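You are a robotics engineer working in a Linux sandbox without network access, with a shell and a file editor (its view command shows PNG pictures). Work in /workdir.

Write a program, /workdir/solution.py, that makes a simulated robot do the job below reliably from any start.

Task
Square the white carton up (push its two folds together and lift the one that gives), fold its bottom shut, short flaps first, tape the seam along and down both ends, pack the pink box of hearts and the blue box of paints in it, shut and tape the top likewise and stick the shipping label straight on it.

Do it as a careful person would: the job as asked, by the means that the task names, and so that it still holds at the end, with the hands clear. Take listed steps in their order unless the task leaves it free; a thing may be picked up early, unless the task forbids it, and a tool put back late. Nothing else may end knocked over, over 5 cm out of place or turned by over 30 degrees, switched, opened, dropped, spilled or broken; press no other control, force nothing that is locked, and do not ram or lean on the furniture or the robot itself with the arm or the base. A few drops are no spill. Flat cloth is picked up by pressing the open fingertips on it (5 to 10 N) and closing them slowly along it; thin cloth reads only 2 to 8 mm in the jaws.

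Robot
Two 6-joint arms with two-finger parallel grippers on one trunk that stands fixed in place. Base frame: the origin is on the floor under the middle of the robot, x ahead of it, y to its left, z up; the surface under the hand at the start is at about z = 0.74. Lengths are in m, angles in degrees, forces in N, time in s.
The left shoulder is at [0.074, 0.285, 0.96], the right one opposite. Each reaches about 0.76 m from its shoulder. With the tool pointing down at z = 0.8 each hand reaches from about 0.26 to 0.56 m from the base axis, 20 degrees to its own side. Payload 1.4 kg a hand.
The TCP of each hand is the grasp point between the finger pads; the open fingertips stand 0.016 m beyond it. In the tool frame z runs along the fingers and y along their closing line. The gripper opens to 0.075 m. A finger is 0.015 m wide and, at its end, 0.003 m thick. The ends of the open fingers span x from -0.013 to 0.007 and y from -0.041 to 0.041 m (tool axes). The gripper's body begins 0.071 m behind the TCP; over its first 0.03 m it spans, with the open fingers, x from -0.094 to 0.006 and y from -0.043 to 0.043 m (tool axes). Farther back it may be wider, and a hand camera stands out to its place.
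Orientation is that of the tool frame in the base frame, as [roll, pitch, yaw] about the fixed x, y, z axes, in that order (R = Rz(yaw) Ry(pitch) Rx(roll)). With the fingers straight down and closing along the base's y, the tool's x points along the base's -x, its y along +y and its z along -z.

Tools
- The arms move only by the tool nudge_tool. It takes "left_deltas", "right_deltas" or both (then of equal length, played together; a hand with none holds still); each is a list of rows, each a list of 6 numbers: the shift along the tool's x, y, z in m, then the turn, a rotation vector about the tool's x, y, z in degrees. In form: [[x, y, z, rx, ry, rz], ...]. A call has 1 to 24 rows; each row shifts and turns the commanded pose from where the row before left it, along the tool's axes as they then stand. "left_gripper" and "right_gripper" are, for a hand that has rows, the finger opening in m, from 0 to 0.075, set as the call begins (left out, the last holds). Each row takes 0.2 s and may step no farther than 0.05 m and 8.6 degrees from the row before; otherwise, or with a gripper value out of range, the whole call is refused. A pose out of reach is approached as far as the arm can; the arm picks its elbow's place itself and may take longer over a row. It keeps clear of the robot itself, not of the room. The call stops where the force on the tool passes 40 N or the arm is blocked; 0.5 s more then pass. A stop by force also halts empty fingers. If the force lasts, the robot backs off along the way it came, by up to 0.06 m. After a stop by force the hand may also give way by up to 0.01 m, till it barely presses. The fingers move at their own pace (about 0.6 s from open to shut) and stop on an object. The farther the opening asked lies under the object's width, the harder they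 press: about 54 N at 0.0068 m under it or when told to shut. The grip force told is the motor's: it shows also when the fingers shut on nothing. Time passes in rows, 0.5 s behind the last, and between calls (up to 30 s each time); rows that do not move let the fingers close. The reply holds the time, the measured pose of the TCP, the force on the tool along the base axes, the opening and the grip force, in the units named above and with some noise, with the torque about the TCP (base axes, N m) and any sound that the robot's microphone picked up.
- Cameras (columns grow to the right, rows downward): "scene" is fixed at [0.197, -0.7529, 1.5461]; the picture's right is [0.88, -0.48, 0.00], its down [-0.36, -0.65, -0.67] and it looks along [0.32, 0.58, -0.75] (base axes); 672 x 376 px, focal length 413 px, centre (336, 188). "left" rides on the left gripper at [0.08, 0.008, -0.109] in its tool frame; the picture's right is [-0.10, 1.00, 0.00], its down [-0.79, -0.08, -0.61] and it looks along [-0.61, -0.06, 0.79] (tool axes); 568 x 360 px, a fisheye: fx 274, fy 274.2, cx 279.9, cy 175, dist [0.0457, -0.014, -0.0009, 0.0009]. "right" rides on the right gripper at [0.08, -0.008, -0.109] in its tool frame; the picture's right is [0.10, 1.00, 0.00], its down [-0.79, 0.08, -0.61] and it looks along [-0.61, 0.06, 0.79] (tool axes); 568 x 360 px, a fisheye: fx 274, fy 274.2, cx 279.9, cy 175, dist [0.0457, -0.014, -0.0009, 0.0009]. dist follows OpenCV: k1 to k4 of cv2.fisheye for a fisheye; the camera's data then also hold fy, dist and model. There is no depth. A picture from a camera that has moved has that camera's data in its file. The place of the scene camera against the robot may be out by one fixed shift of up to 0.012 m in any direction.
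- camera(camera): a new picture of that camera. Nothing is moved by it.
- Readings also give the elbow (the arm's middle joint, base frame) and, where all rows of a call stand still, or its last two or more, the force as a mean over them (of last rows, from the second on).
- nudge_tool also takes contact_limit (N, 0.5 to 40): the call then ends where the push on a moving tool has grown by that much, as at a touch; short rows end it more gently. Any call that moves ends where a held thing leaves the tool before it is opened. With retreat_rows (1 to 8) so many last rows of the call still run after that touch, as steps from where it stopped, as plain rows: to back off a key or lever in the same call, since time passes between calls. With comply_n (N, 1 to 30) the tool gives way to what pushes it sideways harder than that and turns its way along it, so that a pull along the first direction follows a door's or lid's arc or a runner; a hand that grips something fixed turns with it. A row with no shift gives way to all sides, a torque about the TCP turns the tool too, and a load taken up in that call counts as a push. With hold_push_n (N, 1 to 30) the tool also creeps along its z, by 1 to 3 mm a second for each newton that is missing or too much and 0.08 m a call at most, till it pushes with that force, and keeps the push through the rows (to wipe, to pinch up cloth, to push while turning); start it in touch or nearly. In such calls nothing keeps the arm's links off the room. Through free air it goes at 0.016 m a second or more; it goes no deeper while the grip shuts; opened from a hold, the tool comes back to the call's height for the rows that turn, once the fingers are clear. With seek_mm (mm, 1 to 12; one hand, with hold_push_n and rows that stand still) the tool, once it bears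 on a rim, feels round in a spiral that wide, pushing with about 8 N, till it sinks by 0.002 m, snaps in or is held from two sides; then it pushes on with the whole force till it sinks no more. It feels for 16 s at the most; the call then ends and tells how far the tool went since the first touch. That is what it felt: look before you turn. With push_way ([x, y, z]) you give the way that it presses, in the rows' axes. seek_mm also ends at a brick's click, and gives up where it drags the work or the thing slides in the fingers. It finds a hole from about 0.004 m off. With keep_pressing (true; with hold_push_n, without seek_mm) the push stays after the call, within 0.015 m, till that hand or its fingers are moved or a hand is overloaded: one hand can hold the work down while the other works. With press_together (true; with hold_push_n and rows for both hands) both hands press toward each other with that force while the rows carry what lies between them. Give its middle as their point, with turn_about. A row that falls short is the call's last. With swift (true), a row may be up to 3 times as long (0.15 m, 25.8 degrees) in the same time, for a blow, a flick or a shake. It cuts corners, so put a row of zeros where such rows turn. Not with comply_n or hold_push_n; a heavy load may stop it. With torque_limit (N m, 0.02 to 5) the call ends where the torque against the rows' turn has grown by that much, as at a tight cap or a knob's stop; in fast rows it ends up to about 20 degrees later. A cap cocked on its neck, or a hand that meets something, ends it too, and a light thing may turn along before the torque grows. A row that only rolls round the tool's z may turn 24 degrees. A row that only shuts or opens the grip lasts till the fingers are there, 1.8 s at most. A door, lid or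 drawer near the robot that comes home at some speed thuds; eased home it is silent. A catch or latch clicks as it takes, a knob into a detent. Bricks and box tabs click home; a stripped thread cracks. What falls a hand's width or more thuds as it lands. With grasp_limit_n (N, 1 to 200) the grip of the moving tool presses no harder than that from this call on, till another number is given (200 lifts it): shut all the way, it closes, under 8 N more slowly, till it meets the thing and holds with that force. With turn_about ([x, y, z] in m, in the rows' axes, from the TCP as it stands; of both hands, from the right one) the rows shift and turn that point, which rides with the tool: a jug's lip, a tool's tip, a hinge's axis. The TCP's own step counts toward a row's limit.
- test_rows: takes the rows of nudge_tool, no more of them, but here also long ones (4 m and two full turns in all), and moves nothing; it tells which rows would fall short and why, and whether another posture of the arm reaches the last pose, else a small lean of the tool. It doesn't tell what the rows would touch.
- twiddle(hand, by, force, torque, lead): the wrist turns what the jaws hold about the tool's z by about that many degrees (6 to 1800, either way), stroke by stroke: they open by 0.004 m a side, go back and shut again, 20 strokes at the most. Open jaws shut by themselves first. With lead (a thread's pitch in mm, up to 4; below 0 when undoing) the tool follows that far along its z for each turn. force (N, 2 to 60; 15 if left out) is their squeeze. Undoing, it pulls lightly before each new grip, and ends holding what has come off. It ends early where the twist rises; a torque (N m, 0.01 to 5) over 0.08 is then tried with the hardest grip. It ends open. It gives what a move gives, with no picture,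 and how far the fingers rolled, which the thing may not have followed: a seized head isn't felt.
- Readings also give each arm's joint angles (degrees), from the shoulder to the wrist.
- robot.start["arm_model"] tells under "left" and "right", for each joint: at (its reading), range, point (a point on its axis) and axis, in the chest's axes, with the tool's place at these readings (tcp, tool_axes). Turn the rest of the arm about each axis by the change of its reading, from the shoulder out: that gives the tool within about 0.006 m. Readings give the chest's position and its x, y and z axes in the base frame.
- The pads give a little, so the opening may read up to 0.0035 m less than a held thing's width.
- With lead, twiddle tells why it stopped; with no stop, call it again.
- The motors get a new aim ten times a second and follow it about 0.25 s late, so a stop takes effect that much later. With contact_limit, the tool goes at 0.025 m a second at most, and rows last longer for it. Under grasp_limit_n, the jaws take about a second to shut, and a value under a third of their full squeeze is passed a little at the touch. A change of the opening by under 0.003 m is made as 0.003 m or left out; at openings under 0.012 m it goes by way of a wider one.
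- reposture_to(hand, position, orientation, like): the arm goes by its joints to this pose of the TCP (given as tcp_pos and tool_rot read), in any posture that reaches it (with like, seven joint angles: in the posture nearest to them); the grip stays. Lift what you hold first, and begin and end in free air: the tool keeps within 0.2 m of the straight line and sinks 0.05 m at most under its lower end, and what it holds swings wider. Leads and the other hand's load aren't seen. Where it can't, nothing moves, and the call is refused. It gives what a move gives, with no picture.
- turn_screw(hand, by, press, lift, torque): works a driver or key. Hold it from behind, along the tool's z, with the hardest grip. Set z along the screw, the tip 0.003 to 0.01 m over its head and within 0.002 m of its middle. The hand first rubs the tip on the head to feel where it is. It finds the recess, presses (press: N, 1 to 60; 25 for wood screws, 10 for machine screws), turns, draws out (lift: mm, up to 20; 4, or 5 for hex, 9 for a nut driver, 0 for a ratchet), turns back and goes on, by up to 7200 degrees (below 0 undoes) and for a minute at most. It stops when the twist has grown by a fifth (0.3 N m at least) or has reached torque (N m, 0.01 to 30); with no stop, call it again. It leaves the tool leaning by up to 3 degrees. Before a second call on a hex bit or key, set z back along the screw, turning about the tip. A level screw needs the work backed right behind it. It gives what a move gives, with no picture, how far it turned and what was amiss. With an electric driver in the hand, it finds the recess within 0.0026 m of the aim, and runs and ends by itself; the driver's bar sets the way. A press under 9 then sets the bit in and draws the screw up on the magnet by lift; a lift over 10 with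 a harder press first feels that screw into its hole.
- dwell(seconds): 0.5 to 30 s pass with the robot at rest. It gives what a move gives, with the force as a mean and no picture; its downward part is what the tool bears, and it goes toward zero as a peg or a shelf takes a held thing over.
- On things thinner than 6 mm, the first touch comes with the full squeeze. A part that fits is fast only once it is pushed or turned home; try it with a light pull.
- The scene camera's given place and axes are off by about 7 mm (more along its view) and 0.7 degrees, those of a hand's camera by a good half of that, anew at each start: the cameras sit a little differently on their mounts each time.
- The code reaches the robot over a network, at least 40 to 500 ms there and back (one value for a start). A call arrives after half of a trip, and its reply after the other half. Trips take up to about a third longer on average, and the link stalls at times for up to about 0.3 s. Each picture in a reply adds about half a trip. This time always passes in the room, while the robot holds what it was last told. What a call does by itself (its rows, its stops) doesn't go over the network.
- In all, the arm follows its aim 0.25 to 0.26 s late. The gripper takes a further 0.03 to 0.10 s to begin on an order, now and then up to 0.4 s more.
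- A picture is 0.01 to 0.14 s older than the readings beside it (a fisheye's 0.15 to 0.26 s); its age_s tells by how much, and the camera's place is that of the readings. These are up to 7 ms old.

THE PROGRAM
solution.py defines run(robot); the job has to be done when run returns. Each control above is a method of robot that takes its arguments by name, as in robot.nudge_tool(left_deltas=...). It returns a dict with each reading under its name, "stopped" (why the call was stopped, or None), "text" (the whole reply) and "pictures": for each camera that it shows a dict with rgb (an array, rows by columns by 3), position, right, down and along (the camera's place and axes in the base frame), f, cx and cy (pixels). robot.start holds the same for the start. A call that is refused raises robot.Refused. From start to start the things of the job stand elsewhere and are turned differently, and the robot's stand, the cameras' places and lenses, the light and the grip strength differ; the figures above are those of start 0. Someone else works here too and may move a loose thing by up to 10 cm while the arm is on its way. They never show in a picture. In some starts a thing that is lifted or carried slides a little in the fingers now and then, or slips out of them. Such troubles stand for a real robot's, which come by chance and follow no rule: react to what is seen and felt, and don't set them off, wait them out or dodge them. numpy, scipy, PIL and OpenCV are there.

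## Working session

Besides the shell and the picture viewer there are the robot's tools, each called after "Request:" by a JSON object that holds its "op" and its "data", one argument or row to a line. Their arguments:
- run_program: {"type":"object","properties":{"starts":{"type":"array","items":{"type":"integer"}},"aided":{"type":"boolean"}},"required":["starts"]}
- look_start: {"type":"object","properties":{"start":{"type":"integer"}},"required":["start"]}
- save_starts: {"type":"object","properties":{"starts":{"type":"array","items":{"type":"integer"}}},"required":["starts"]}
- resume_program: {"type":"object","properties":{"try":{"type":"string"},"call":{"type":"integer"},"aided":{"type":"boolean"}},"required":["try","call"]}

Start 0 reads:
time_s: 0.0
left_tcp_pos: [0.272, 0.0269, 0.9814]
left_tool_rot: [-180.0, 0.7, 179.4]
left_contact_force: [-0.4, 0.4, -0.3]
left_ft_torque: [-0.03, -0.04, -0.01]
left_finger_gap: 0.075
left_gripper_force: 0.0
left_joint angles: [47.1, 22.4, 0.0, 77.2, 79.9, 90.5, 46.5]
left_elbow: [0.142, 0.212, 1.2041]
right_tcp_pos: [0.3173, -0.3159, 0.954]
right_tool_rot: [179.8, 0.4, -179.0]
right_contact_force: [0.9, -0.4, -0.4]
right_ft_torque: [-0.01, -0.01, -0.03]
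right_finger_gap: 0.075
right_gripper_force: 0.0
right_joint angles: [-3.0, 6.4, 0.0, 103.7, 69.6, 89.8, -4.0]
right_elbow: [0.109, -0.3029, 1.2223]
chest position: [0.0001, 0.0001, 0.9601]
chest axes: [[1.0, -0.0002, 0.0], [0.0002, 1.0, 0.0], [0.0, 0.0, 1.0]]
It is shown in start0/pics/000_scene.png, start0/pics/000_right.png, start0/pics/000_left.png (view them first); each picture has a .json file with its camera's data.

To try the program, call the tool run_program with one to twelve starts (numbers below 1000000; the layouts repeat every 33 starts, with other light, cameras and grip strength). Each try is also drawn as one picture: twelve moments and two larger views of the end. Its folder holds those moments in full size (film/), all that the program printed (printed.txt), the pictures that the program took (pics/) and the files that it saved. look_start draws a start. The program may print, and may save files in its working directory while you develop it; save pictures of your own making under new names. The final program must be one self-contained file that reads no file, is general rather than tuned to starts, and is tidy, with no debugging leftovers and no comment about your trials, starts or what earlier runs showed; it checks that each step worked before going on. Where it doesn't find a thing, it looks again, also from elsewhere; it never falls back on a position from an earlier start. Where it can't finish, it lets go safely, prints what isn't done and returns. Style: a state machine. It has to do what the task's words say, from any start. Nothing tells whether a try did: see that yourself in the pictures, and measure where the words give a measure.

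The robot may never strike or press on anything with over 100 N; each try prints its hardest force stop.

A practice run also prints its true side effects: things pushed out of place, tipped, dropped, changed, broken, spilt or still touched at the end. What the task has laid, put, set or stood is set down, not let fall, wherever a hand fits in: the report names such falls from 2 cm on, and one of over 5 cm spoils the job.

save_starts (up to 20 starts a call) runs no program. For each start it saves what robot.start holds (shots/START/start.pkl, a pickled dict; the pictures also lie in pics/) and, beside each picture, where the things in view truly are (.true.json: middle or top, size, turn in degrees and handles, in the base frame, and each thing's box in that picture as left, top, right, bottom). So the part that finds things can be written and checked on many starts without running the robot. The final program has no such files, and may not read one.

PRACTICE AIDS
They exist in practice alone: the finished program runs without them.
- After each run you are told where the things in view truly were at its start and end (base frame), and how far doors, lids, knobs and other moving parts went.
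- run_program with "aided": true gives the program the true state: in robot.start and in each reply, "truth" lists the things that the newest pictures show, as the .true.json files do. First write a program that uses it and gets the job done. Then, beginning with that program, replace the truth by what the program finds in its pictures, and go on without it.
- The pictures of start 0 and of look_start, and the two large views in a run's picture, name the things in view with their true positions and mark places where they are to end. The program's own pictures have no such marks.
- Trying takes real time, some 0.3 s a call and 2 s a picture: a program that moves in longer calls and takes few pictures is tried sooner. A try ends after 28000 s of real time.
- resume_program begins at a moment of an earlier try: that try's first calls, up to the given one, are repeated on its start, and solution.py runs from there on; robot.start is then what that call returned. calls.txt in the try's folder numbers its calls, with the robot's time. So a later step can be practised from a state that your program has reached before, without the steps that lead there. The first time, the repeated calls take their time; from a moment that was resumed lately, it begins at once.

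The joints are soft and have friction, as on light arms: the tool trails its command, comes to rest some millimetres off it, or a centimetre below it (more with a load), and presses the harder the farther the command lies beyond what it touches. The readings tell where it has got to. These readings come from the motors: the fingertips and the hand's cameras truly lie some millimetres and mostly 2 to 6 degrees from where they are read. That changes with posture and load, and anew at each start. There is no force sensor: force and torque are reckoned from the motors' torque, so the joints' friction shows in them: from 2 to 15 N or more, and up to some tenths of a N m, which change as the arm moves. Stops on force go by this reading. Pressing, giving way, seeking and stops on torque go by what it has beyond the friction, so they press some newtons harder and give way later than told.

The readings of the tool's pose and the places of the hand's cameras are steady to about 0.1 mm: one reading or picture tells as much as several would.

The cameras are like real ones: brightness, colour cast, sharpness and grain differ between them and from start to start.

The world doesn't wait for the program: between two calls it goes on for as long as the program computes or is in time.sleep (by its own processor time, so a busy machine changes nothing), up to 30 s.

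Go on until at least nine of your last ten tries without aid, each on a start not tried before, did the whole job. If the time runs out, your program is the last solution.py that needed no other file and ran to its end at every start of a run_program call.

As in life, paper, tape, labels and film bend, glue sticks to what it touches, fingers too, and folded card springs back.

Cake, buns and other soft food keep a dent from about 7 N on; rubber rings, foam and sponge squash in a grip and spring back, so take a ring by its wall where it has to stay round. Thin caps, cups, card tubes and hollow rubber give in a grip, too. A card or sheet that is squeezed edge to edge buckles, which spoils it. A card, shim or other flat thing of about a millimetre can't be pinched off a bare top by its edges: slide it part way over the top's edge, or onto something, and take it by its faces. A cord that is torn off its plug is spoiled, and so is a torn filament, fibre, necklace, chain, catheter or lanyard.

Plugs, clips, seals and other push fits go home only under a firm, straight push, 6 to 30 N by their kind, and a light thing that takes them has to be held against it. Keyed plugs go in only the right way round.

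```bash
cd /workdir; ls -laR . | head -50; cat start0/pics/*.json; nproc; free -g; python3 -c "import cv2, scipy, numpy; print(cv2.__version__, scipy.__version__, numpy.__version__)"; pip list 2>/dev/null
```

```text
.:
total 16
drwxr-xr-x  4 agent agent 4096 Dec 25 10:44 .
drwxr-xr-x 22 root  root  4096 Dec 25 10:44 ..
drwxr-xr-x  2 agent agent 4096 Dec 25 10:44 pics
drwxr-xr-x  3 agent agent 4096 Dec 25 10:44 start0

./pics:
total 8
drwxr-xr-x 2 agent agent 4096 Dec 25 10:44 .
drwxr-xr-x 4 agent agent 4096 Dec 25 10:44 ..

./start0:
total 12
drwxr-xr-x 3 agent agent 4096 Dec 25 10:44 .
drwxr-xr-x 4 agent agent 4096 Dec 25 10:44 ..
drwxr-xr-x 2 agent agent 4096 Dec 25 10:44 pics

./start0/pics:
total 956
drwxr-xr-x 2 agent agent   4096 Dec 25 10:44 .
drwxr-xr-x 3 agent agent   4096 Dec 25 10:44 ..
-rw-r--r-- 1 agent agent    274 Jan  1  1970 000_left.json
-rw-r--r-- 1 agent agent 289755 Jan  1  1970 000_left.png
-rw-r--r-- 1 agent agent    275 Jan  1  1970 000_right.json
-rw-r--r-- 1 agent agent 279819 Jan  1  1970 000_right.png
-rw-r--r-- 1 agent agent    198 Jan  1  1970 000_scene.json
-rw-r--r-- 1 agent agent 384221 Jan  1  1970 000_scene.png
{"position": [0.1906, 0.0355, 1.0889], "right": [0.1053, 0.9944, -0.0017], "down": [0.7774, -0.0812, 0.6237], "along": [0.62, -0.0669, -0.7817], "f": 274.0, "cx": 279.9, "cy": 175.0, "fy": 274.2, "dist": [0.0457, -0.014, -0.0009, 0.0009], "model": "fisheye", "age_s": 0.203}{"position": [0.2376, -0.3255, 1.0637], "right": [-0.1174, 0.9931, 0.0004], "down": [0.7803, 0.0919, 0.6186], "along": [0.6143, 0.0729, -0.7858], "f": 274.0, "cx": 279.9, "cy": 175.0, "fy": 274.2, "dist": [0.0457, -0.014, -0.0009, 0.0009], "model": "fisheye", "age_s": 0.171}{"position": [0.197, -0.7529, 1.5461], "right": [0.8766, -0.4812, 0.0], "down": [-0.3591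, -0.6543, -0.6656], "along": [0.3202, 0.5835, -0.7463], "f": 413.2, "cx": 336.0, "cy": 188.0, "age_s": 0.031}2
               total        used        free      shared  buff/cache   available
Mem:               3           0           3           0           0           3
Swap:              0           0           0
4.12.0 1.16.1 2.3.5
```

View /workdir/start0/pics/000_scene.png

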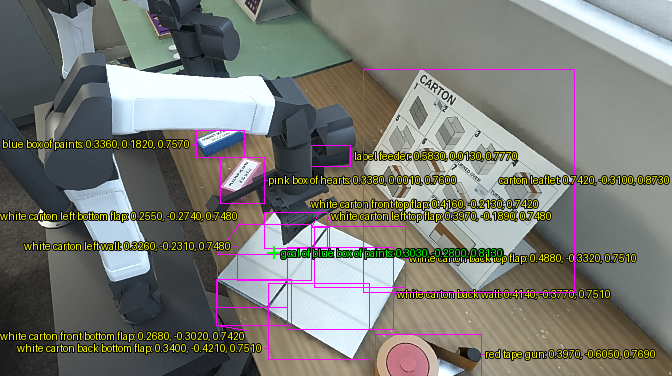

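View /workdir/start0/pics/000_right.png

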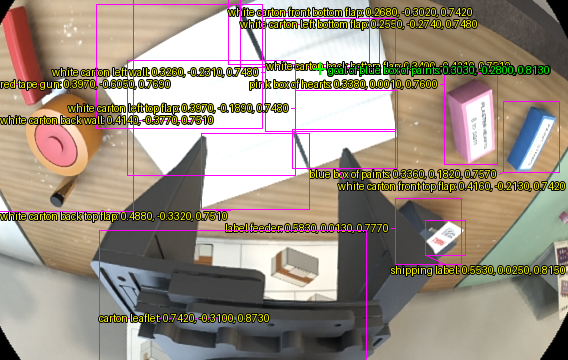

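View /workdir/start0/pics/000_left.png

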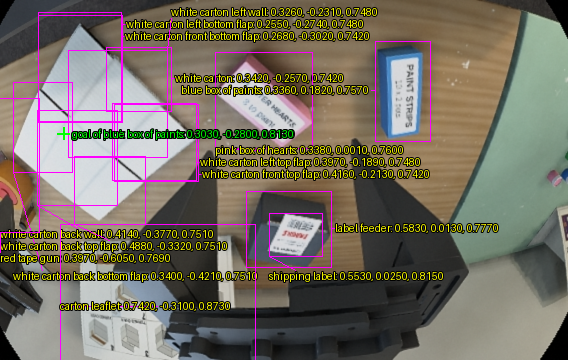

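Request:
{"op": "save_starts", "data": {
  "starts": [0,1,2,3,4,5,6,7,8,9,10,11,12,13,14,15,16,17,18,19]
}}

```text
shots/0: start.pkl, pics/000_scene.true.json, pics/000_right.true.json, pics/000_left.true.json
shots/1: start.pkl, pics/000_scene.true.json, pics/000_right.true.json, pics/000_left.true.json
shots/2: start.pkl, pics/000_scene.true.json, pics/000_right.true.json, pics/000_left.true.json
shots/3: start.pkl, pics/000_scene.true.json, pics/000_right.true.json, pics/000_left.true.json
shots/4: start.pkl, pics/000_scene.true.json, pics/000_right.true.json, pics/000_left.true.json
shots/5: start.pkl, pics/000_scene.true.json, pics/000_right.true.json, pics/000_left.true.json
shots/6: start.pkl, pics/000_scene.true.json, pics/000_right.true.json, pics/000_left.true.json
shots/7: start.pkl, pics/000_scene.true.json, pics/000_right.true.json, pics/000_left.true.json
shots/8: start.pkl, pics/000_scene.true.json, pics/000_right.true.json, pics/000_left.true.json
shots/9: start.pkl, pics/000_scene.true.json, pics/000_right.true.json, pics/000_left.true.json
shots/10: start.pkl, pics/000_scene.true.json, pics/000_right.true.json, pics/000_left.true.json
shots/11: start.pkl, pics/000_scene.true.json, pics/000_right.true.json, pics/000_left.true.json
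shots/12: start.pkl, pics/000_scene.true.json, pics/000_right.true.json, pics/000_left.true.json
shots/13: start.pkl, pics/000_scene.true.json, pics/000_right.true.json, pics/000_left.true.json
shots/14: start.pkl, pics/000_scene.true.json, pics/000_right.true.json, pics/000_left.true.json
shots/15: start.pkl, pics/000_scene.true.json, pics/000_right.true.json, pics/000_left.true.json
shots/16: start.pkl, pics/000_scene.true.json, pics/000_right.true.json, pics/000_left.true.json
shots/17: start.pkl, pics/000_scene.true.json, pics/000_right.true.json, pics/000_left.true.json
shots/18: start.pkl, pics/000_scene.true.json, pics/000_right.true.json, pics/000_left.true.json
shots/19: start.pkl, pics/000_scene.true.json, pics/000_right.true.json, pics/000_left.true.json
```

Request:
{"op": "save_starts", "data": {
  "starts": [20,21,22,23,24,25,26,27,28,29,30,31,32]
}}

```text
shots/20: start.pkl, pics/000_scene.true.json, pics/000_right.true.json, pics/000_left.true.json
shots/21: start.pkl, pics/000_scene.true.json, pics/000_right.true.json, pics/000_left.true.json
shots/22: start.pkl, pics/000_scene.true.json, pics/000_right.true.json, pics/000_left.true.json
shots/23: start.pkl, pics/000_scene.true.json, pics/000_right.true.json, pics/000_left.true.json
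shots/24: start.pkl, pics/000_scene.true.json, pics/000_right.true.json, pics/000_left.true.json
shots/25: start.pkl, pics/000_scene.true.json, pics/000_right.true.json, pics/000_left.true.json
shots/26: start.pkl, pics/000_scene.true.json, pics/000_right.true.json, pics/000_left.true.json
shots/27: start.pkl, pics/000_scene.true.json, pics/000_right.true.json, pics/000_left.true.json
shots/28: start.pkl, pics/000_scene.true.json, pics/000_right.true.json, pics/000_left.true.json
shots/29: start.pkl, pics/000_scene.true.json, pics/000_right.true.json, pics/000_left.true.json
shots/30: start.pkl, pics/000_scene.true.json, pics/000_right.true.json, pics/000_left.true.json
shots/31: start.pkl, pics/000_scene.true.json, pics/000_right.true.json, pics/000_left.true.json
shots/32: start.pkl, pics/000_scene.true.json, pics/000_right.true.json, pics/000_left.true.json
```

```bash
cd /workdir; ls -R shots/0; cat shots/0/pics/000_scene.true.json; echo; cat shots/0/pics/000_right.true.json; echo; python3 -c "
import pickle
d=pickle.load(open('shots/0/start.pkl','rb'))
for k,v in d.items():
    if k=='pictures':
        for c,p in v.items(): print(c,{a:(b if a!='rgb' else b.shape) for a,b in p.items()})
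    else: print(k,v)
"
```

```text
shots/0:
pics
start.pkl

shots/0/pics:
000_left.json
000_left.png
000_left.true.json
000_right.json
000_right.png
000_right.true.json
000_scene.json
000_scene.png
000_scene.true.json
{"time_s": 0.0, "things": [{"name": "white carton", "centre": [0.342, -0.257, 0.742], "size": [0.2, 0.101, 0.004], "yaw": -59.0, "tilt": 0, "foot_top_z": [0.74, 0.743]}, {"name": "pink box of hearts", "centre": [0.338, 0.001, 0.76], "size": [0.055, 0.115, 0.04], "yaw": -50.0, "tilt": 0, "foot_top_z": [0.74, 0.78], "box": [220, 157, 264, 203]}, {"name": "white carton inside", "top": [0.303, -0.28, 0.813], "size": [0.188, 0.128], "yaw": -59.0}, {"name": "blue box of paints", "centre": [0.336, 0.182, 0.757], "size": [0.048, 0.12, 0.035], "yaw": -81.0, "tilt": 0, "foot_top_z": [0.74, 0.775], "box": [196, 130, 244, 157]}, {"name": "shipping label", "centre": [0.553, 0.025, 0.815], "size": [0.06, 0.1, 0.0], "yaw": -111.0, "tilt": 0, "foot_top_z": [0.814, 0.816]}, {"name": "white carton front bottom flap", "centre": [0.268, -0.302, 0.742], "handles": [[0.228, -0.288, 0.742]], "moves": "turns", "axis": [-0.52, 0.86, 0.0], "pivot": [0.298, -0.283, 0.742], "now": 0.0, "shut_open": [90.0, 0.0], "box": [216, 279, 291, 325]}, {"name": "white carton left bottom flap", "centre": [0.255, -0.274, 0.748], "handles": [[0.244, -0.307, 0.749]], "moves": "turns", "axis": [0.52, -0.86, 0.03], "pivot": [0.286, -0.255, 0.748], "now": 0.0, "shut_open": [90.0, 0.0], "box": [217, 254, 287, 307]}, {"name": "white carton left wall", "centre": [0.326, -0.231, 0.748], "moves": "turns", "axis": [-0.86, -0.52, 0.0], "pivot": [0.362, -0.291, 0.749], "now": 2.0, "shut_open": [90.0, 0.0], "box": [237, 224, 311, 280]}, {"name": "white carton back bottom flap", "centre": [0.34, -0.421, 0.751],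 "handles": [[0.333, -0.463, 0.751]], "moves": "turns", "axis": [0.52, -0.86, 0.0], "pivot": [0.37, -0.403, 0.751], "now": 0.0, "shut_open": [90.0, 0.0], "box": [268, 283, 369, 359]}, {"name": "white carton back wall", "centre": [0.414, -0.377, 0.751], "moves": "turns", "axis": [-0.86, -0.52, 0.0], "pivot": [0.465, -0.463, 0.749], "now": 178.0, "shut_open": [90.0, 0.0], "box": [287, 247, 393, 329]}, {"name": "white carton left top flap", "centre": [0.397, -0.189, 0.748], "handles": [[0.42, -0.175, 0.748]], "moves": "turns", "axis": [-0.52, 0.86, -0.03], "pivot": [0.366, -0.207, 0.748], "now": 0.0, "shut_open": [90.0, 0.0], "box": [264, 212, 327, 248]}, {"name": "white carton front top flap", "centre": [0.416, -0.213, 0.742], "handles": [[0.439, -0.199, 0.742]], "moves": "turns", "axis": [0.52, -0.86, 0.0], "pivot": [0.385, -0.231, 0.742], "now": 0.0, "shut_open": [90.0, 0.0], "box": [311, 227, 329, 248]}, {"name": "white carton back top flap", "centre": [0.488, -0.332, 0.751], "handles": [[0.511, -0.318, 0.751]], "moves": "turns", "axis": [-0.52, 0.86, 0.0], "pivot": [0.457, -0.351, 0.751], "now": 0.0, "shut_open": [90.0, 0.0], "box": [314, 226, 405, 287]}, {"name": "red tape gun", "centre": [0.397, -0.605, 0.769], "size": [0.307, 0.125, 0.058], "yaw": 9.0, "tilt": 0, "foot_top_z": [0.74, 0.798], "handles": [[0.308, -0.636, 0.769]], "box": [375, 334, 481, 376]}, {"name": "label feeder", "centre": [0.583, 0.013, 0.777], "size": [0.12, 0.118, 0.075], "yaw": -111.0, "tilt": 0, "foot_top_z": [0.74, 0.815], "box": [311, 145, 350, 166]}, {"name": "carton leaflet", "centre": [0.742, -0.31, 0.873], "size": [0.42, 0.193, 0.265], "yaw": -87.0, "tilt": 0, "foot_top_z": [0.74, 1.005], "box": [363, 69, 574, 292]}]}
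{"time_s": 0.0, "things": [{"name": "white carton", "centre": [0.342, -0.257, 0.742], "size": [0.2, 0.101, 0.004], "yaw": -59.0, "tilt": 0, "foot_top_z": [0.74, 0.743]}, {"name": "pink box of hearts", "centre": [0.338, 0.001, 0.76], "size": [0.055, 0.115, 0.04], "yaw": -50.0, "tilt": 0, "foot_top_z": [0.74, 0.78], "box": [444, 73, 497, 164]}, {"name": "white carton inside", "top": [0.303, -0.28, 0.813], "size": [0.188, 0.128], "yaw": -59.0}, {"name": "blue box of paints", "centre": [0.336, 0.182, 0.757], "size": [0.048, 0.12, 0.035], "yaw": -81.0, "tilt": 0, "foot_top_z": [0.74, 0.775], "box": [503, 101, 559, 172]}, {"name": "shipping label", "centre": [0.553, 0.025, 0.815], "size": [0.06, 0.1, 0.0], "yaw": -111.0, "tilt": 0, "foot_top_z": [0.814, 0.816], "box": [425, 220, 465, 255]}, {"name": "white carton front bottom flap", "centre": [0.268, -0.302, 0.742], "handles": [[0.228, -0.288, 0.742]], "moves": "turns", "axis": [-0.52, 0.86, 0.0], "pivot": [0.298, -0.283, 0.742], "now": 0.0, "shut_open": [90.0, 0.0], "box": [228, -40, 369, 64]}, {"name": "white carton left bottom flap", "centre": [0.255, -0.274, 0.748], "handles": [[0.244, -0.307, 0.749]], "moves": "turns", "axis": [0.52, -0.86, 0.03], "pivot": [0.286, -0.255, 0.748], "now": 0.0, "shut_open": [90.0, 0.0], "box": [240, -38, 379, 67]}, {"name": "white carton left wall", "centre": [0.326, -0.231, 0.748], "moves": "turns", "axis": [-0.86, -0.52, 0.0], "pivot": [0.362, -0.291, 0.749], "now": 2.0, "shut_open": [90.0, 0.0], "box": [265, 18, 395, 131]}, {"name": "white carton back bottom flap", "centre": [0.34, -0.421, 0.751], "handles": [[0.333, -0.463, 0.751]], "moves": "turns", "axis": [0.52, -0.86, 0.0], "pivot": [0.37, -0.403, 0.751], "now": 0.0, "shut_open": [90.0, 0.0], "box": [96, 4, 262, 128]}, {"name": "white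 carton back wall", "centre": [0.414, -0.377, 0.751], "moves": "turns", "axis": [-0.86, -0.52, 0.0], "pivot": [0.465, -0.463, 0.749], "now": 178.0, "shut_open": [90.0, 0.0], "box": [127, 60, 295, 175]}, {"name": "white carton left top flap", "centre": [0.397, -0.189, 0.748], "handles": [[0.42, -0.175, 0.748]], "moves": "turns", "axis": [-0.52, 0.86, -0.03], "pivot": [0.366, -0.207, 0.748], "now": 0.0, "shut_open": [90.0, 0.0], "box": [295, 90, 397, 168]}, {"name": "white carton front top flap", "centre": [0.416, -0.213, 0.742], "handles": [[0.439, -0.199, 0.742]], "moves": "turns", "axis": [0.52, -0.86, 0.0], "pivot": [0.385, -0.231, 0.742], "now": 0.0, "shut_open": [90.0, 0.0], "box": [292, 129, 395, 168]}, {"name": "white carton back top flap", "centre": [0.488, -0.332, 0.751], "handles": [[0.511, -0.318, 0.751]], "moves": "turns", "axis": [-0.52, 0.86, 0.0], "pivot": [0.457, -0.351, 0.751], "now": 0.0, "shut_open": [90.0, 0.0], "box": [201, 133, 309, 209]}, {"name": "red tape gun", "centre": [0.397, -0.605, 0.769], "size": [0.307, 0.125, 0.058], "yaw": 9.0, "tilt": 0, "foot_top_z": [0.74, 0.798], "handles": [[0.308, -0.636, 0.769]], "box": [-24, -38, 133, 211]}, {"name": "label feeder", "centre": [0.583, 0.013, 0.777], "size": [0.12, 0.118, 0.075], "yaw": -111.0, "tilt": 0, "foot_top_z": [0.74, 0.815], "box": [395, 198, 461, 264]}, {"name": "carton leaflet", "centre": [0.742, -0.31, 0.873], "size": [0.42, 0.193, 0.265], "yaw": -87.0, "tilt": 0, "foot_top_z": [0.74, 1.005], "box": [99, 230, 366, 401]}]}
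stopped None
text time_s: 0.0
left_tcp_pos: [0.272, 0.0269, 0.9814]
left_tool_rot: [-180.0, 0.7, 179.4]
left_contact_force: [-0.4, 0.4, -0.3]
left_ft_torque: [-0.03, -0.04, -0.01]
left_finger_gap: 0.075
left_gripper_force: 0.0
left_joint angles: [47.1, 22.4, 0.0, 77.2, 79.9, 90.5, 46.5]
left_elbow: [0.142, 0.212, 1.2041]
right_tcp_pos: [0.3173, -0.3159, 0.954]
right_tool_rot: [179.8, 0.4, -179.0]
right_contact_force: [0.9, -0.4, -0.4]
right_ft_torque: [-0.01, -0.01, -0.03]
right_finger_gap: 0.075
right_gripper_force: 0.0
right_joint angles: [-3.0, 6.4, 0.0, 103.7, 69.6, 89.8, -4.0]
right_elbow: [0.109, -0.3029, 1.2223]
chest position: [0.0001, 0.0001, 0.9601]
chest axes: [[1.0, -0.0002, 0.0], [0.0002, 1.0, 0.0], [0.0, 0.0, 1.0]]
time_s 0.0
left_tcp_pos [0.272, 0.0269, 0.9814]
left_tool_rot [-180.0, 0.7, 179.4]
left_contact_force [-0.4, 0.4, -0.3]
left_ft_torque [-0.03, -0.04, -0.01]
left_finger_gap 0.075
left_gripper_force 0.0
left_joint angles [47.1, 22.4, 0.0, 77.2, 79.9, 90.5, 46.5]
left_elbow [0.142, 0.212, 1.2041]
right_tcp_pos [0.3173, -0.3159, 0.954]
right_tool_rot [179.8, 0.4, -179.0]
right_contact_force [0.9, -0.4, -0.4]
right_ft_torque [-0.01, -0.01, -0.03]
right_finger_gap 0.075
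right_gripper_force 0.0
right_joint angles [-3.0, 6.4, 0.0, 103.7, 69.6, 89.8, -4.0]
right_elbow [0.109, -0.3029, 1.2223]
chest position [0.0001, 0.0001, 0.9601]
chest axes [[1.0, -0.0002, 0.0], [0.0002, 1.0, 0.0], [0.0, 0.0, 1.0]]
scene {'position': array([ 0.197 , -0.7529,  1.5461]), 'right': array([ 0.8766, -0.4812,  0.    ]), 'down': array([-0.3591, -0.6543, -0.6656]), 'along': array([ 0.3202,  0.5835, -0.7463]), 'f': 413.2, 'cx': 336.0, 'cy': 188.0, 'age_s': 0.031, 'rgb': (376, 672, 3)}
right {'position': array([ 0.2376, -0.3255,  1.0637]), 'right': array([-1.174e-01,  9.931e-01,  4.000e-04]), 'down': array([0.7803, 0.0919, 0.6186]), 'along': array([ 0.6143,  0.0729, -0.7858]), 'f': 274.0, 'cx': 279.9, 'cy': 175.0, 'fy': 274.2, 'dist': array([ 0.0457, -0.014 , -0.0009,  0.0009]), 'model': 'fisheye', 'age_s': 0.171, 'rgb': (360, 568, 3)}
left {'position': array([0.1906, 0.0355, 1.0889]), 'right': array([ 0.1053,  0.9944, -0.0017]), 'down': array([ 0.7774, -0.0812,  0.6237]), 'along': array([ 0.62  , -0.0669, -0.7817]), 'f': 274.0, 'cx': 279.9, 'cy': 175.0, 'fy': 274.2, 'dist': array([ 0.0457, -0.014 , -0.0009,  0.0009]), 'model': 'fisheye', 'age_s': 0.203, 'rgb': (360, 568, 3)}
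arm_model {'left': {'at': [47.09, 22.43, 0.0, 77.15, 79.88, 90.51, 46.53], 'range': [[-148.0, 173.0], [-88.0, 118.0], [0.0, 0.0], [2.0, 175.0], [-88.0, 88.0], [2.0, 178.0], [-118.0, 118.0]], 'point': [[0.06, 0.3, -0.0409], [0.0736, 0.2853, 0.0], [0.0736, 0.2853, 0.0], [0.1422, 0.2116, 0.244], [0.3135, 0.0273, 0.2624], [0.3409, -0.0021, 0.1888], [0.3144, 0.0268, 0.1531]], 'axis': [[0.0, 0.0, -1.0], [0.7324, 0.6809, 0.0], [0.0, 0.0, 0.0], [0.7324, 0.6809, 0.0], [0.7324, 0.6809, 0.0], [0.6809, -0.7324, 0.0093], [-0.0129, 0.0008, 0.9999]], 'slides': [False, False, False, False, False, False, False], 'tcp': [0.2721, 0.0271, 0.0215], 'tool_axes': [[-0.9999, 0.0098, -0.0129], [0.0098, 1.0, -0.0006], [0.0129, -0.0008, -0.9999]]}, 'right': {'at': [-2.98, 6.37, 0.0, 103.68, 69.57, 89.77, -4.01], 'range': [[-148.0, 173.0], [-88.0, 118.0], [0.0, 0.0], [2.0, 175.0], [-88.0, 88.0], [2.0, 178.0], [-118.0, 118.0]], 'point': [[0.06, -0.3, -0.0409], [0.08, -0.301, 0.0], [0.08, -0.301, 0.0], [0.1092, -0.3025, 0.2624], [0.3596, -0.3156, 0.2347], [0.3996, -0.3177, 0.161], [0.3604, -0.3155, 0.1254]], 'axis': [[0.0, 0.0, 1.0], [0.0519, 0.9987, 0.0], [0.0, 0.0, 0.0], [0.0519, 0.9987, 0.0], [0.0519, 0.9987, 0.0], [-0.9986, 0.0519, -0.0066], [0.0068, 0.0036, -1.0]], 'slides': [False, False, False, False, False, False, False], 'tcp': [0.3173, -0.3158, -0.0059], 'tool_axes': [[-0.9998, -0.0181, -0.0069], [-0.0181, 0.9998, 0.0035], [0.0068, 0.0036, -1.0]]}}
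```

```bash
cd /workdir; mkdir -p v; python3 -c "
import pickle,cv2,numpy as np
for s in range(4):
    d=pickle.load(open(f'shots/{s}/start.pkl','rb'))
    for c in ('scene','left','right'):
        im=d['pictures'][c]['rgb']
        cv2.imwrite(f'v/s{s}_{c}.png',cv2.resize(im[...,::-1],None,fx=2.5,fy=2.5,interpolation=cv2.INTER_CUBIC))
import json,glob
for s in range(33):
    T={}
    for c in ('scene','left','right'):
        for t in json.load(open(f'shots/{s}/pics/000_{c}.true.json'))['things']: T[t['name']]=t
    print(s, ' | '.join(f\"{n[:10]} {T[n].get('centre',T[n].get('top'))} {T[n]['size']} {T[n]['yaw']}\" for n in T if 'size' in T[n]))
"
```

```text
0 white cart [0.342, -0.257, 0.742] [0.2, 0.101, 0.004] -59.0 | pink box o [0.338, 0.001, 0.76] [0.055, 0.115, 0.04] -50.0 | white cart [0.303, -0.28, 0.813] [0.188, 0.128] -59.0 | blue box o [0.336, 0.182, 0.757] [0.048, 0.12, 0.035] -81.0 | shipping l [0.553, 0.025, 0.815] [0.06, 0.1, 0.0] -111.0 | red tape g [0.397, -0.605, 0.769] [0.307, 0.125, 0.058] 9.0 | label feed [0.583, 0.013, 0.777] [0.12, 0.118, 0.075] -111.0 | carton lea [0.742, -0.31, 0.873] [0.42, 0.193, 0.265] -87.0
1 pink box o [0.292, 0.052, 0.76] [0.055, 0.115, 0.04] -13.0 | white cart [0.448, -0.078, 0.813] [0.188, 0.128] -121.0 | blue box o [0.457, 0.101, 0.757] [0.048, 0.12, 0.035] 120.0 | shipping l [0.62, 0.117, 0.815] [0.06, 0.1, 0.0] -95.0 | red tape g [0.396, -0.439, 0.769] [0.307, 0.125, 0.058] 9.0 | label feed [0.653, 0.114, 0.777] [0.12, 0.118, 0.075] -95.0
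2 white cart [0.477, -0.194, 0.742] [0.2, 0.101, 0.004] -58.0 | pink box o [0.447, 0.044, 0.76] [0.055, 0.115, 0.04] 173.0 | white cart [0.439, -0.218, 0.813] [0.188, 0.128] -58.0 | blue box o [0.518, 0.235, 0.757] [0.048, 0.12, 0.035] -123.0 | shipping l [0.607, -0.002, 0.815] [0.06, 0.1, 0.0] -60.0 | label feed [0.635, 0.014, 0.777] [0.12, 0.118, 0.075] -60.0
3 white cart [0.429, -0.07, 0.742] [0.2, 0.101, 0.004] -90.0 | pink box o [0.467, 0.134, 0.76] [0.055, 0.115, 0.04] 26.0 | white cart [0.384, -0.07, 0.813] [0.188, 0.128] -90.0 | blue box o [0.413, 0.307, 0.757] [0.048, 0.12, 0.035] 157.0 | shipping l [0.587, 0.17, 0.815] [0.06, 0.1, 0.0] -90.0
4 white cart [0.48, -0.098, 0.742] [0.2, 0.101, 0.004] -79.0 | pink box o [0.444, 0.095, 0.76] [0.055, 0.115, 0.04] -94.0 | white cart [0.436, -0.106, 0.813] [0.188, 0.128] -79.0 | blue box o [0.462, 0.263, 0.757] [0.048, 0.12, 0.035] -64.0 | shipping l [0.617, 0.244, 0.815] [0.06, 0.1, 0.0] -75.0 | red tape g [0.554, -0.425, 0.769] [0.307, 0.125, 0.058] 20.0
5 white cart [0.321, -0.073, 0.742] [0.2, 0.101, 0.004] -63.0 | pink box o [0.363, 0.114, 0.76] [0.055, 0.115, 0.04] 124.0 | white cart [0.281, -0.093, 0.813] [0.188, 0.128] -63.0 | blue box o [0.402, 0.269, 0.757] [0.048, 0.12, 0.035] -107.0 | shipping l [0.514, 0.172, 0.815] [0.06, 0.1, 0.0] -85.0 | red tape g [0.426, -0.415, 0.769] [0.307, 0.125, 0.058] 19.0 | label feed [0.547, 0.175, 0.777] [0.12, 0.118, 0.075] -85.0 | carton lea [0.728, -0.168, 0.873] [0.42, 0.193, 0.265] -89.0
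6 white cart [0.382, -0.179, 0.742] [0.2, 0.101, 0.004] -94.0 | pink box o [0.354, 0.009, 0.76] [0.055, 0.115, 0.04] -123.0 | white cart [0.337, -0.176, 0.813] [0.188, 0.128] -94.0 | blue box o [0.414, 0.197, 0.757] [0.048, 0.12, 0.035] 116.0 | shipping l [0.553, 0.015, 0.815] [0.06, 0.1, 0.0] -106.0
7 white cart [0.374, -0.249, 0.742] [0.2, 0.101, 0.004] -64.0 | pink box o [0.434, -0.015, 0.76] [0.055, 0.115, 0.04] 98.0 | white cart [0.334, -0.269, 0.813] [0.188, 0.128] -64.0 | blue box o [0.421, 0.135, 0.757] [0.048, 0.12, 0.035] 21.0 | shipping l [0.606, 0.067, 0.815] [0.06, 0.1, 0.0] -114.0 | red tape g [0.453, -0.576, 0.769] [0.307, 0.125, 0.058] 31.0
8 white cart [0.48, -0.112, 0.742] [0.2, 0.101, 0.004] -86.0 | pink box o [0.478, 0.11, 0.76] [0.055, 0.115, 0.04] -106.0 | white cart [0.436, -0.115, 0.813] [0.188, 0.128] -86.0 | blue box o [0.486, 0.293, 0.757] [0.048, 0.12, 0.035] -135.0 | shipping l [0.637, 0.17, 0.815] [0.06, 0.1, 0.0] -90.0 | label feed [0.67, 0.17, 0.777] [0.12, 0.118, 0.075] -90.0
9 pink box o [0.503, 0.27, 0.76] [0.055, 0.115, 0.04] 41.0 | white cart [0.473, -0.012, 0.813] [0.188, 0.128] -112.0 | blue box o [0.37, 0.251, 0.757] [0.048, 0.12, 0.035] -12.0 | shipping l [0.655, 0.244, 0.815] [0.06, 0.1, 0.0] -65.0 | label feed [0.685, 0.258, 0.777] [0.12, 0.118, 0.075] -65.0
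10 pink box o [0.481, 0.165, 0.76] [0.055, 0.115, 0.04] 110.0 | white cart [0.44, -0.052, 0.813] [0.188, 0.128] -108.0 | blue box o [0.437, 0.323, 0.757] [0.048, 0.12, 0.035] -134.0 | shipping l [0.705, 0.195, 0.815] [0.06, 0.1, 0.0] -57.0 | red tape g [0.56, -0.421, 0.769] [0.307, 0.125, 0.058] -3.0
11 white cart [0.353, -0.032, 0.742] [0.2, 0.101, 0.004] -75.0 | pink box o [0.33, 0.167, 0.76] [0.055, 0.115, 0.04] 158.0 | white cart [0.31, -0.044, 0.813] [0.188, 0.128] -75.0 | blue box o [0.413, 0.393, 0.757] [0.048, 0.12, 0.035] 32.0 | shipping l [0.542, 0.226, 0.815] [0.06, 0.1, 0.0] -62.0 | label feed [0.571, 0.241, 0.777] [0.12, 0.118, 0.075] -62.0
12 white cart [0.441, -0.147, 0.742] [0.2, 0.101, 0.004] -89.0 | pink box o [0.426, 0.098, 0.76] [0.055, 0.115, 0.04] 147.0 | white cart [0.396, -0.148, 0.813] [0.188, 0.128] -89.0 | blue box o [0.35, 0.244, 0.757] [0.048, 0.12, 0.035] -14.0 | shipping l [0.584, 0.172, 0.815] [0.06, 0.1, 0.0] -76.0 | red tape g [0.494, -0.486, 0.769] [0.307, 0.125, 0.058] 14.0 | carton lea [0.727, -0.141, 0.873] [0.42, 0.193, 0.265] -74.0
13 white cart [0.408, -0.134, 0.742] [0.2, 0.101, 0.004] -65.0 | pink box o [0.412, 0.054, 0.76] [0.055, 0.115, 0.04] 103.0 | white cart [0.368, -0.152, 0.813] [0.188, 0.128] -65.0 | blue box o [0.484, 0.177, 0.757] [0.048, 0.12, 0.035] 99.0 | shipping l [0.627, 0.048, 0.815] [0.06, 0.1, 0.0] -75.0 | label feed [0.659, 0.056, 0.777] [0.12, 0.118, 0.075] -75.0
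14 white cart [0.435, -0.037, 0.742] [0.2, 0.101, 0.004] -33.0 | pink box o [0.532, 0.217, 0.76] [0.055, 0.115, 0.04] -95.0 | white cart [0.41, -0.074, 0.813] [0.188, 0.128] -33.0 | blue box o [0.376, 0.25, 0.757] [0.048, 0.12, 0.035] -27.0 | shipping l [0.684, 0.168, 0.815] [0.06, 0.1, 0.0] -67.0
15 pink box o [0.51, 0.025, 0.76] [0.055, 0.115, 0.04] -106.0 | white cart [0.489, -0.156, 0.813] [0.188, 0.128] -100.0 | blue box o [0.448, 0.193, 0.757] [0.048, 0.12, 0.035] -60.0 | shipping l [0.702, 0.046, 0.815] [0.06, 0.1, 0.0] -66.0
16 white cart [0.479, -0.17, 0.742] [0.2, 0.101, 0.004] -90.0 | pink box o [0.492, 0.023, 0.76] [0.055, 0.115, 0.04] 84.0 | white cart [0.434, -0.17, 0.813] [0.188, 0.128] -90.0 | blue box o [0.346, 0.023, 0.757] [0.048, 0.12, 0.035] -22.0 | shipping l [0.637, 0.07, 0.815] [0.06, 0.1, 0.0] -90.0 | red tape g [0.508, -0.556, 0.769] [0.307, 0.125, 0.058] 10.0
17 pink box o [0.485, 0.168, 0.76] [0.055, 0.115, 0.04] -114.0 | white cart [0.444, -0.031, 0.813] [0.188, 0.128] -102.0 | blue box o [0.717, 0.008, 0.757] [0.048, 0.12, 0.035] -170.0 | shipping l [0.645, 0.21, 0.815] [0.06, 0.1, 0.0] -67.0 | label feed [0.675, 0.223, 0.777] [0.12, 0.118, 0.075] -67.0
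18 white cart [0.378, -0.111, 0.742] [0.2, 0.101, 0.004] -94.0 | pink box o [0.339, 0.121, 0.76] [0.055, 0.115, 0.04] 117.0 | white cart [0.334, -0.108, 0.813] [0.188, 0.128] -94.0 | blue box o [0.488, 0.243, 0.757] [0.048, 0.12, 0.035] -82.0 | shipping l [0.629, 0.124, 0.815] [0.06, 0.1, 0.0] -79.0 | red tape g [0.455, -0.464, 0.769] [0.307, 0.125, 0.058] 21.0
19 white cart [0.379, -0.12, 0.742] [0.2, 0.101, 0.004] -90.0 | pink box o [0.346, 0.061, 0.76] [0.055, 0.115, 0.04] 40.0 | white cart [0.334, -0.12, 0.813] [0.188, 0.128] -90.0 | blue box o [0.244, 0.161, 0.757] [0.048, 0.12, 0.035] 7.0 | shipping l [0.537, 0.12, 0.815] [0.06, 0.1, 0.0] -90.0 | label feed [0.57, 0.12, 0.777] [0.12, 0.118, 0.075] -90.0
20 white cart [0.515, -0.11, 0.742] [0.2, 0.101, 0.004] -90.0 | pink box o [0.469, 0.082, 0.76] [0.055, 0.115, 0.04] 75.0 | white cart [0.47, -0.11, 0.813] [0.188, 0.128] -90.0 | blue box o [0.464, 0.224, 0.757] [0.048, 0.12, 0.035] -33.0 | shipping l [0.714, 0.042, 0.815] [0.06, 0.1, 0.0] -97.0
21 pink box o [0.444, 0.098, 0.76] [0.055, 0.115, 0.04] -116.0 | white cart [0.566, -0.089, 0.813] [0.188, 0.128] 178.0 | blue box o [0.437, 0.304, 0.757] [0.048, 0.12, 0.035] 85.0 | shipping l [0.683, 0.155, 0.815] [0.06, 0.1, 0.0] -104.0
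22 white cart [0.319, -0.073, 0.742] [0.2, 0.101, 0.004] -73.0 | pink box o [0.316, 0.127, 0.76] [0.055, 0.115, 0.04] 25.0 | white cart [0.276, -0.086, 0.813] [0.188, 0.128] -73.0 | blue box o [0.473, 0.169, 0.757] [0.048, 0.12, 0.035] -120.0 | shipping l [0.603, 0.083, 0.815] [0.06, 0.1, 0.0] -78.0 | label feed [0.635, 0.089, 0.777] [0.12, 0.118, 0.075] -78.0
23 white cart [0.438, -0.3, 0.742] [0.2, 0.101, 0.004] -63.0 | pink box o [0.38, -0.03, 0.76] [0.055, 0.115, 0.04] 106.0 | white cart [0.399, -0.321, 0.813] [0.188, 0.128] -63.0 | blue box o [0.452, 0.182, 0.757] [0.048, 0.12, 0.035] -158.0 | shipping l [0.68, -0.022, 0.815] [0.06, 0.1, 0.0] -62.0
24 white cart [0.51, -0.173, 0.742] [0.2, 0.101, 0.004] -95.0 | pink box o [0.506, 0.024, 0.76] [0.055, 0.115, 0.04] -94.0 | white cart [0.465, -0.169, 0.813] [0.188, 0.128] -95.0 | blue box o [0.505, 0.165, 0.757] [0.048, 0.12, 0.035] 51.0 | shipping l [0.665, 0.065, 0.815] [0.06, 0.1, 0.0] -82.0 | label feed [0.697, 0.069, 0.777] [0.12, 0.118, 0.075] -82.0
25 white cart [0.393, -0.21, 0.742] [0.2, 0.101, 0.004] -119.0 | pink box o [0.334, -0.01, 0.76] [0.055, 0.115, 0.04] -48.0 | white cart [0.354, -0.189, 0.813] [0.188, 0.128] -119.0 | blue box o [0.386, 0.13, 0.757] [0.048, 0.12, 0.035] 165.0 | shipping l [0.563, 0.115, 0.815] [0.06, 0.1, 0.0] -90.0 | label feed [0.596, 0.115, 0.777] [0.12, 0.118, 0.075] -90.0 | red tape g [0.429, -0.574, 0.769] [0.307, 0.125, 0.058] 7.0
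26 pink box o [0.408, 0.064, 0.76] [0.055, 0.115, 0.04] 106.0 | white cart [0.494, -0.108, 0.813] [0.188, 0.128] -116.0 | blue box o [0.413, 0.247, 0.757] [0.048, 0.12, 0.035] -79.0 | shipping l [0.559, 0.266, 0.815] [0.06, 0.1, 0.0] -117.0 | label feed [0.589, 0.251, 0.777] [0.12, 0.118, 0.075] -117.0
27 white cart [0.36, -0.219, 0.742] [0.2, 0.101, 0.004] -16.0 | pink box o [0.299, 0.035, 0.76] [0.055, 0.115, 0.04] 25.0 | white cart [0.348, -0.262, 0.813] [0.188, 0.128] -16.0 | blue box o [0.331, 0.193, 0.757] [0.048, 0.12, 0.035] 0.0 | shipping l [0.583, 0.055, 0.815] [0.06, 0.1, 0.0] -103.0 | red tape g [0.407, -0.492, 0.769] [0.307, 0.125, 0.058] -13.0 | label feed [0.615, 0.048, 0.777] [0.12, 0.118, 0.075] -103.0 | carton lea [0.748, -0.257, 0.873] [0.42, 0.193, 0.265] -91.0
28 white cart [0.39, -0.192, 0.742] [0.2, 0.101, 0.004] -82.0 | pink box o [0.501, 0.006, 0.76] [0.055, 0.115, 0.04] -82.0 | white cart [0.345, -0.198, 0.813] [0.188, 0.128] -82.0 | blue box o [0.44, 0.117, 0.757] [0.048, 0.12, 0.035] -1.0 | shipping l [0.673, 0.068, 0.815] [0.06, 0.1, 0.0] -99.0 | red tape g [0.536, -0.519, 0.769] [0.307, 0.125, 0.058] 8.0
29 white cart [0.472, -0.16, 0.742] [0.2, 0.101, 0.004] -83.0 | pink box o [0.403, 0.091, 0.76] [0.055, 0.115, 0.04] -93.0 | white cart [0.428, -0.166, 0.813] [0.188, 0.128] -83.0 | blue box o [0.451, 0.206, 0.757] [0.048, 0.12, 0.035] -84.0 | shipping l [0.652, 0.104, 0.815] [0.06, 0.1, 0.0] -94.0 | red tape g [0.489, -0.467, 0.769] [0.307, 0.125, 0.058] 12.0 | label feed [0.685, 0.102, 0.777] [0.12, 0.118, 0.075] -94.0
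30 white cart [0.463, -0.136, 0.742] [0.2, 0.101, 0.004] -62.0 | pink box o [0.379, 0.114, 0.76] [0.055, 0.115, 0.04] -175.0 | white cart [0.424, -0.157, 0.813] [0.188, 0.128] -62.0 | blue box o [0.398, 0.296, 0.757] [0.048, 0.12, 0.035] -29.0 | shipping l [0.583, 0.171, 0.815] [0.06, 0.1, 0.0] -66.0 | red tape g [0.524, -0.46, 0.769] [0.307, 0.125, 0.058] 28.0
31 white cart [0.438, -0.155, 0.742] [0.2, 0.101, 0.004] -139.0 | pink box o [0.348, 0.038, 0.76] [0.055, 0.115, 0.04] 85.0 | white cart [0.408, -0.122, 0.813] [0.188, 0.128] -139.0 | blue box o [0.344, 0.169, 0.757] [0.048, 0.12, 0.035] -160.0 | shipping l [0.561, 0.106, 0.815] [0.06, 0.1, 0.0] -121.0
32 white cart [0.479, -0.17, 0.742] [0.2, 0.101, 0.004] -90.0 | pink box o [0.449, -0.008, 0.76] [0.055, 0.115, 0.04] 86.0 | white cart [0.434, -0.17, 0.813] [0.188, 0.128] -90.0 | blue box o [0.47, 0.155, 0.757] [0.048, 0.12, 0.035] 164.0 | shipping l [0.637, 0.07, 0.815] [0.06, 0.1, 0.0] -90.0 | label feed [0.67, 0.07, 0.777] [0.12, 0.118, 0.075] -90.0
```

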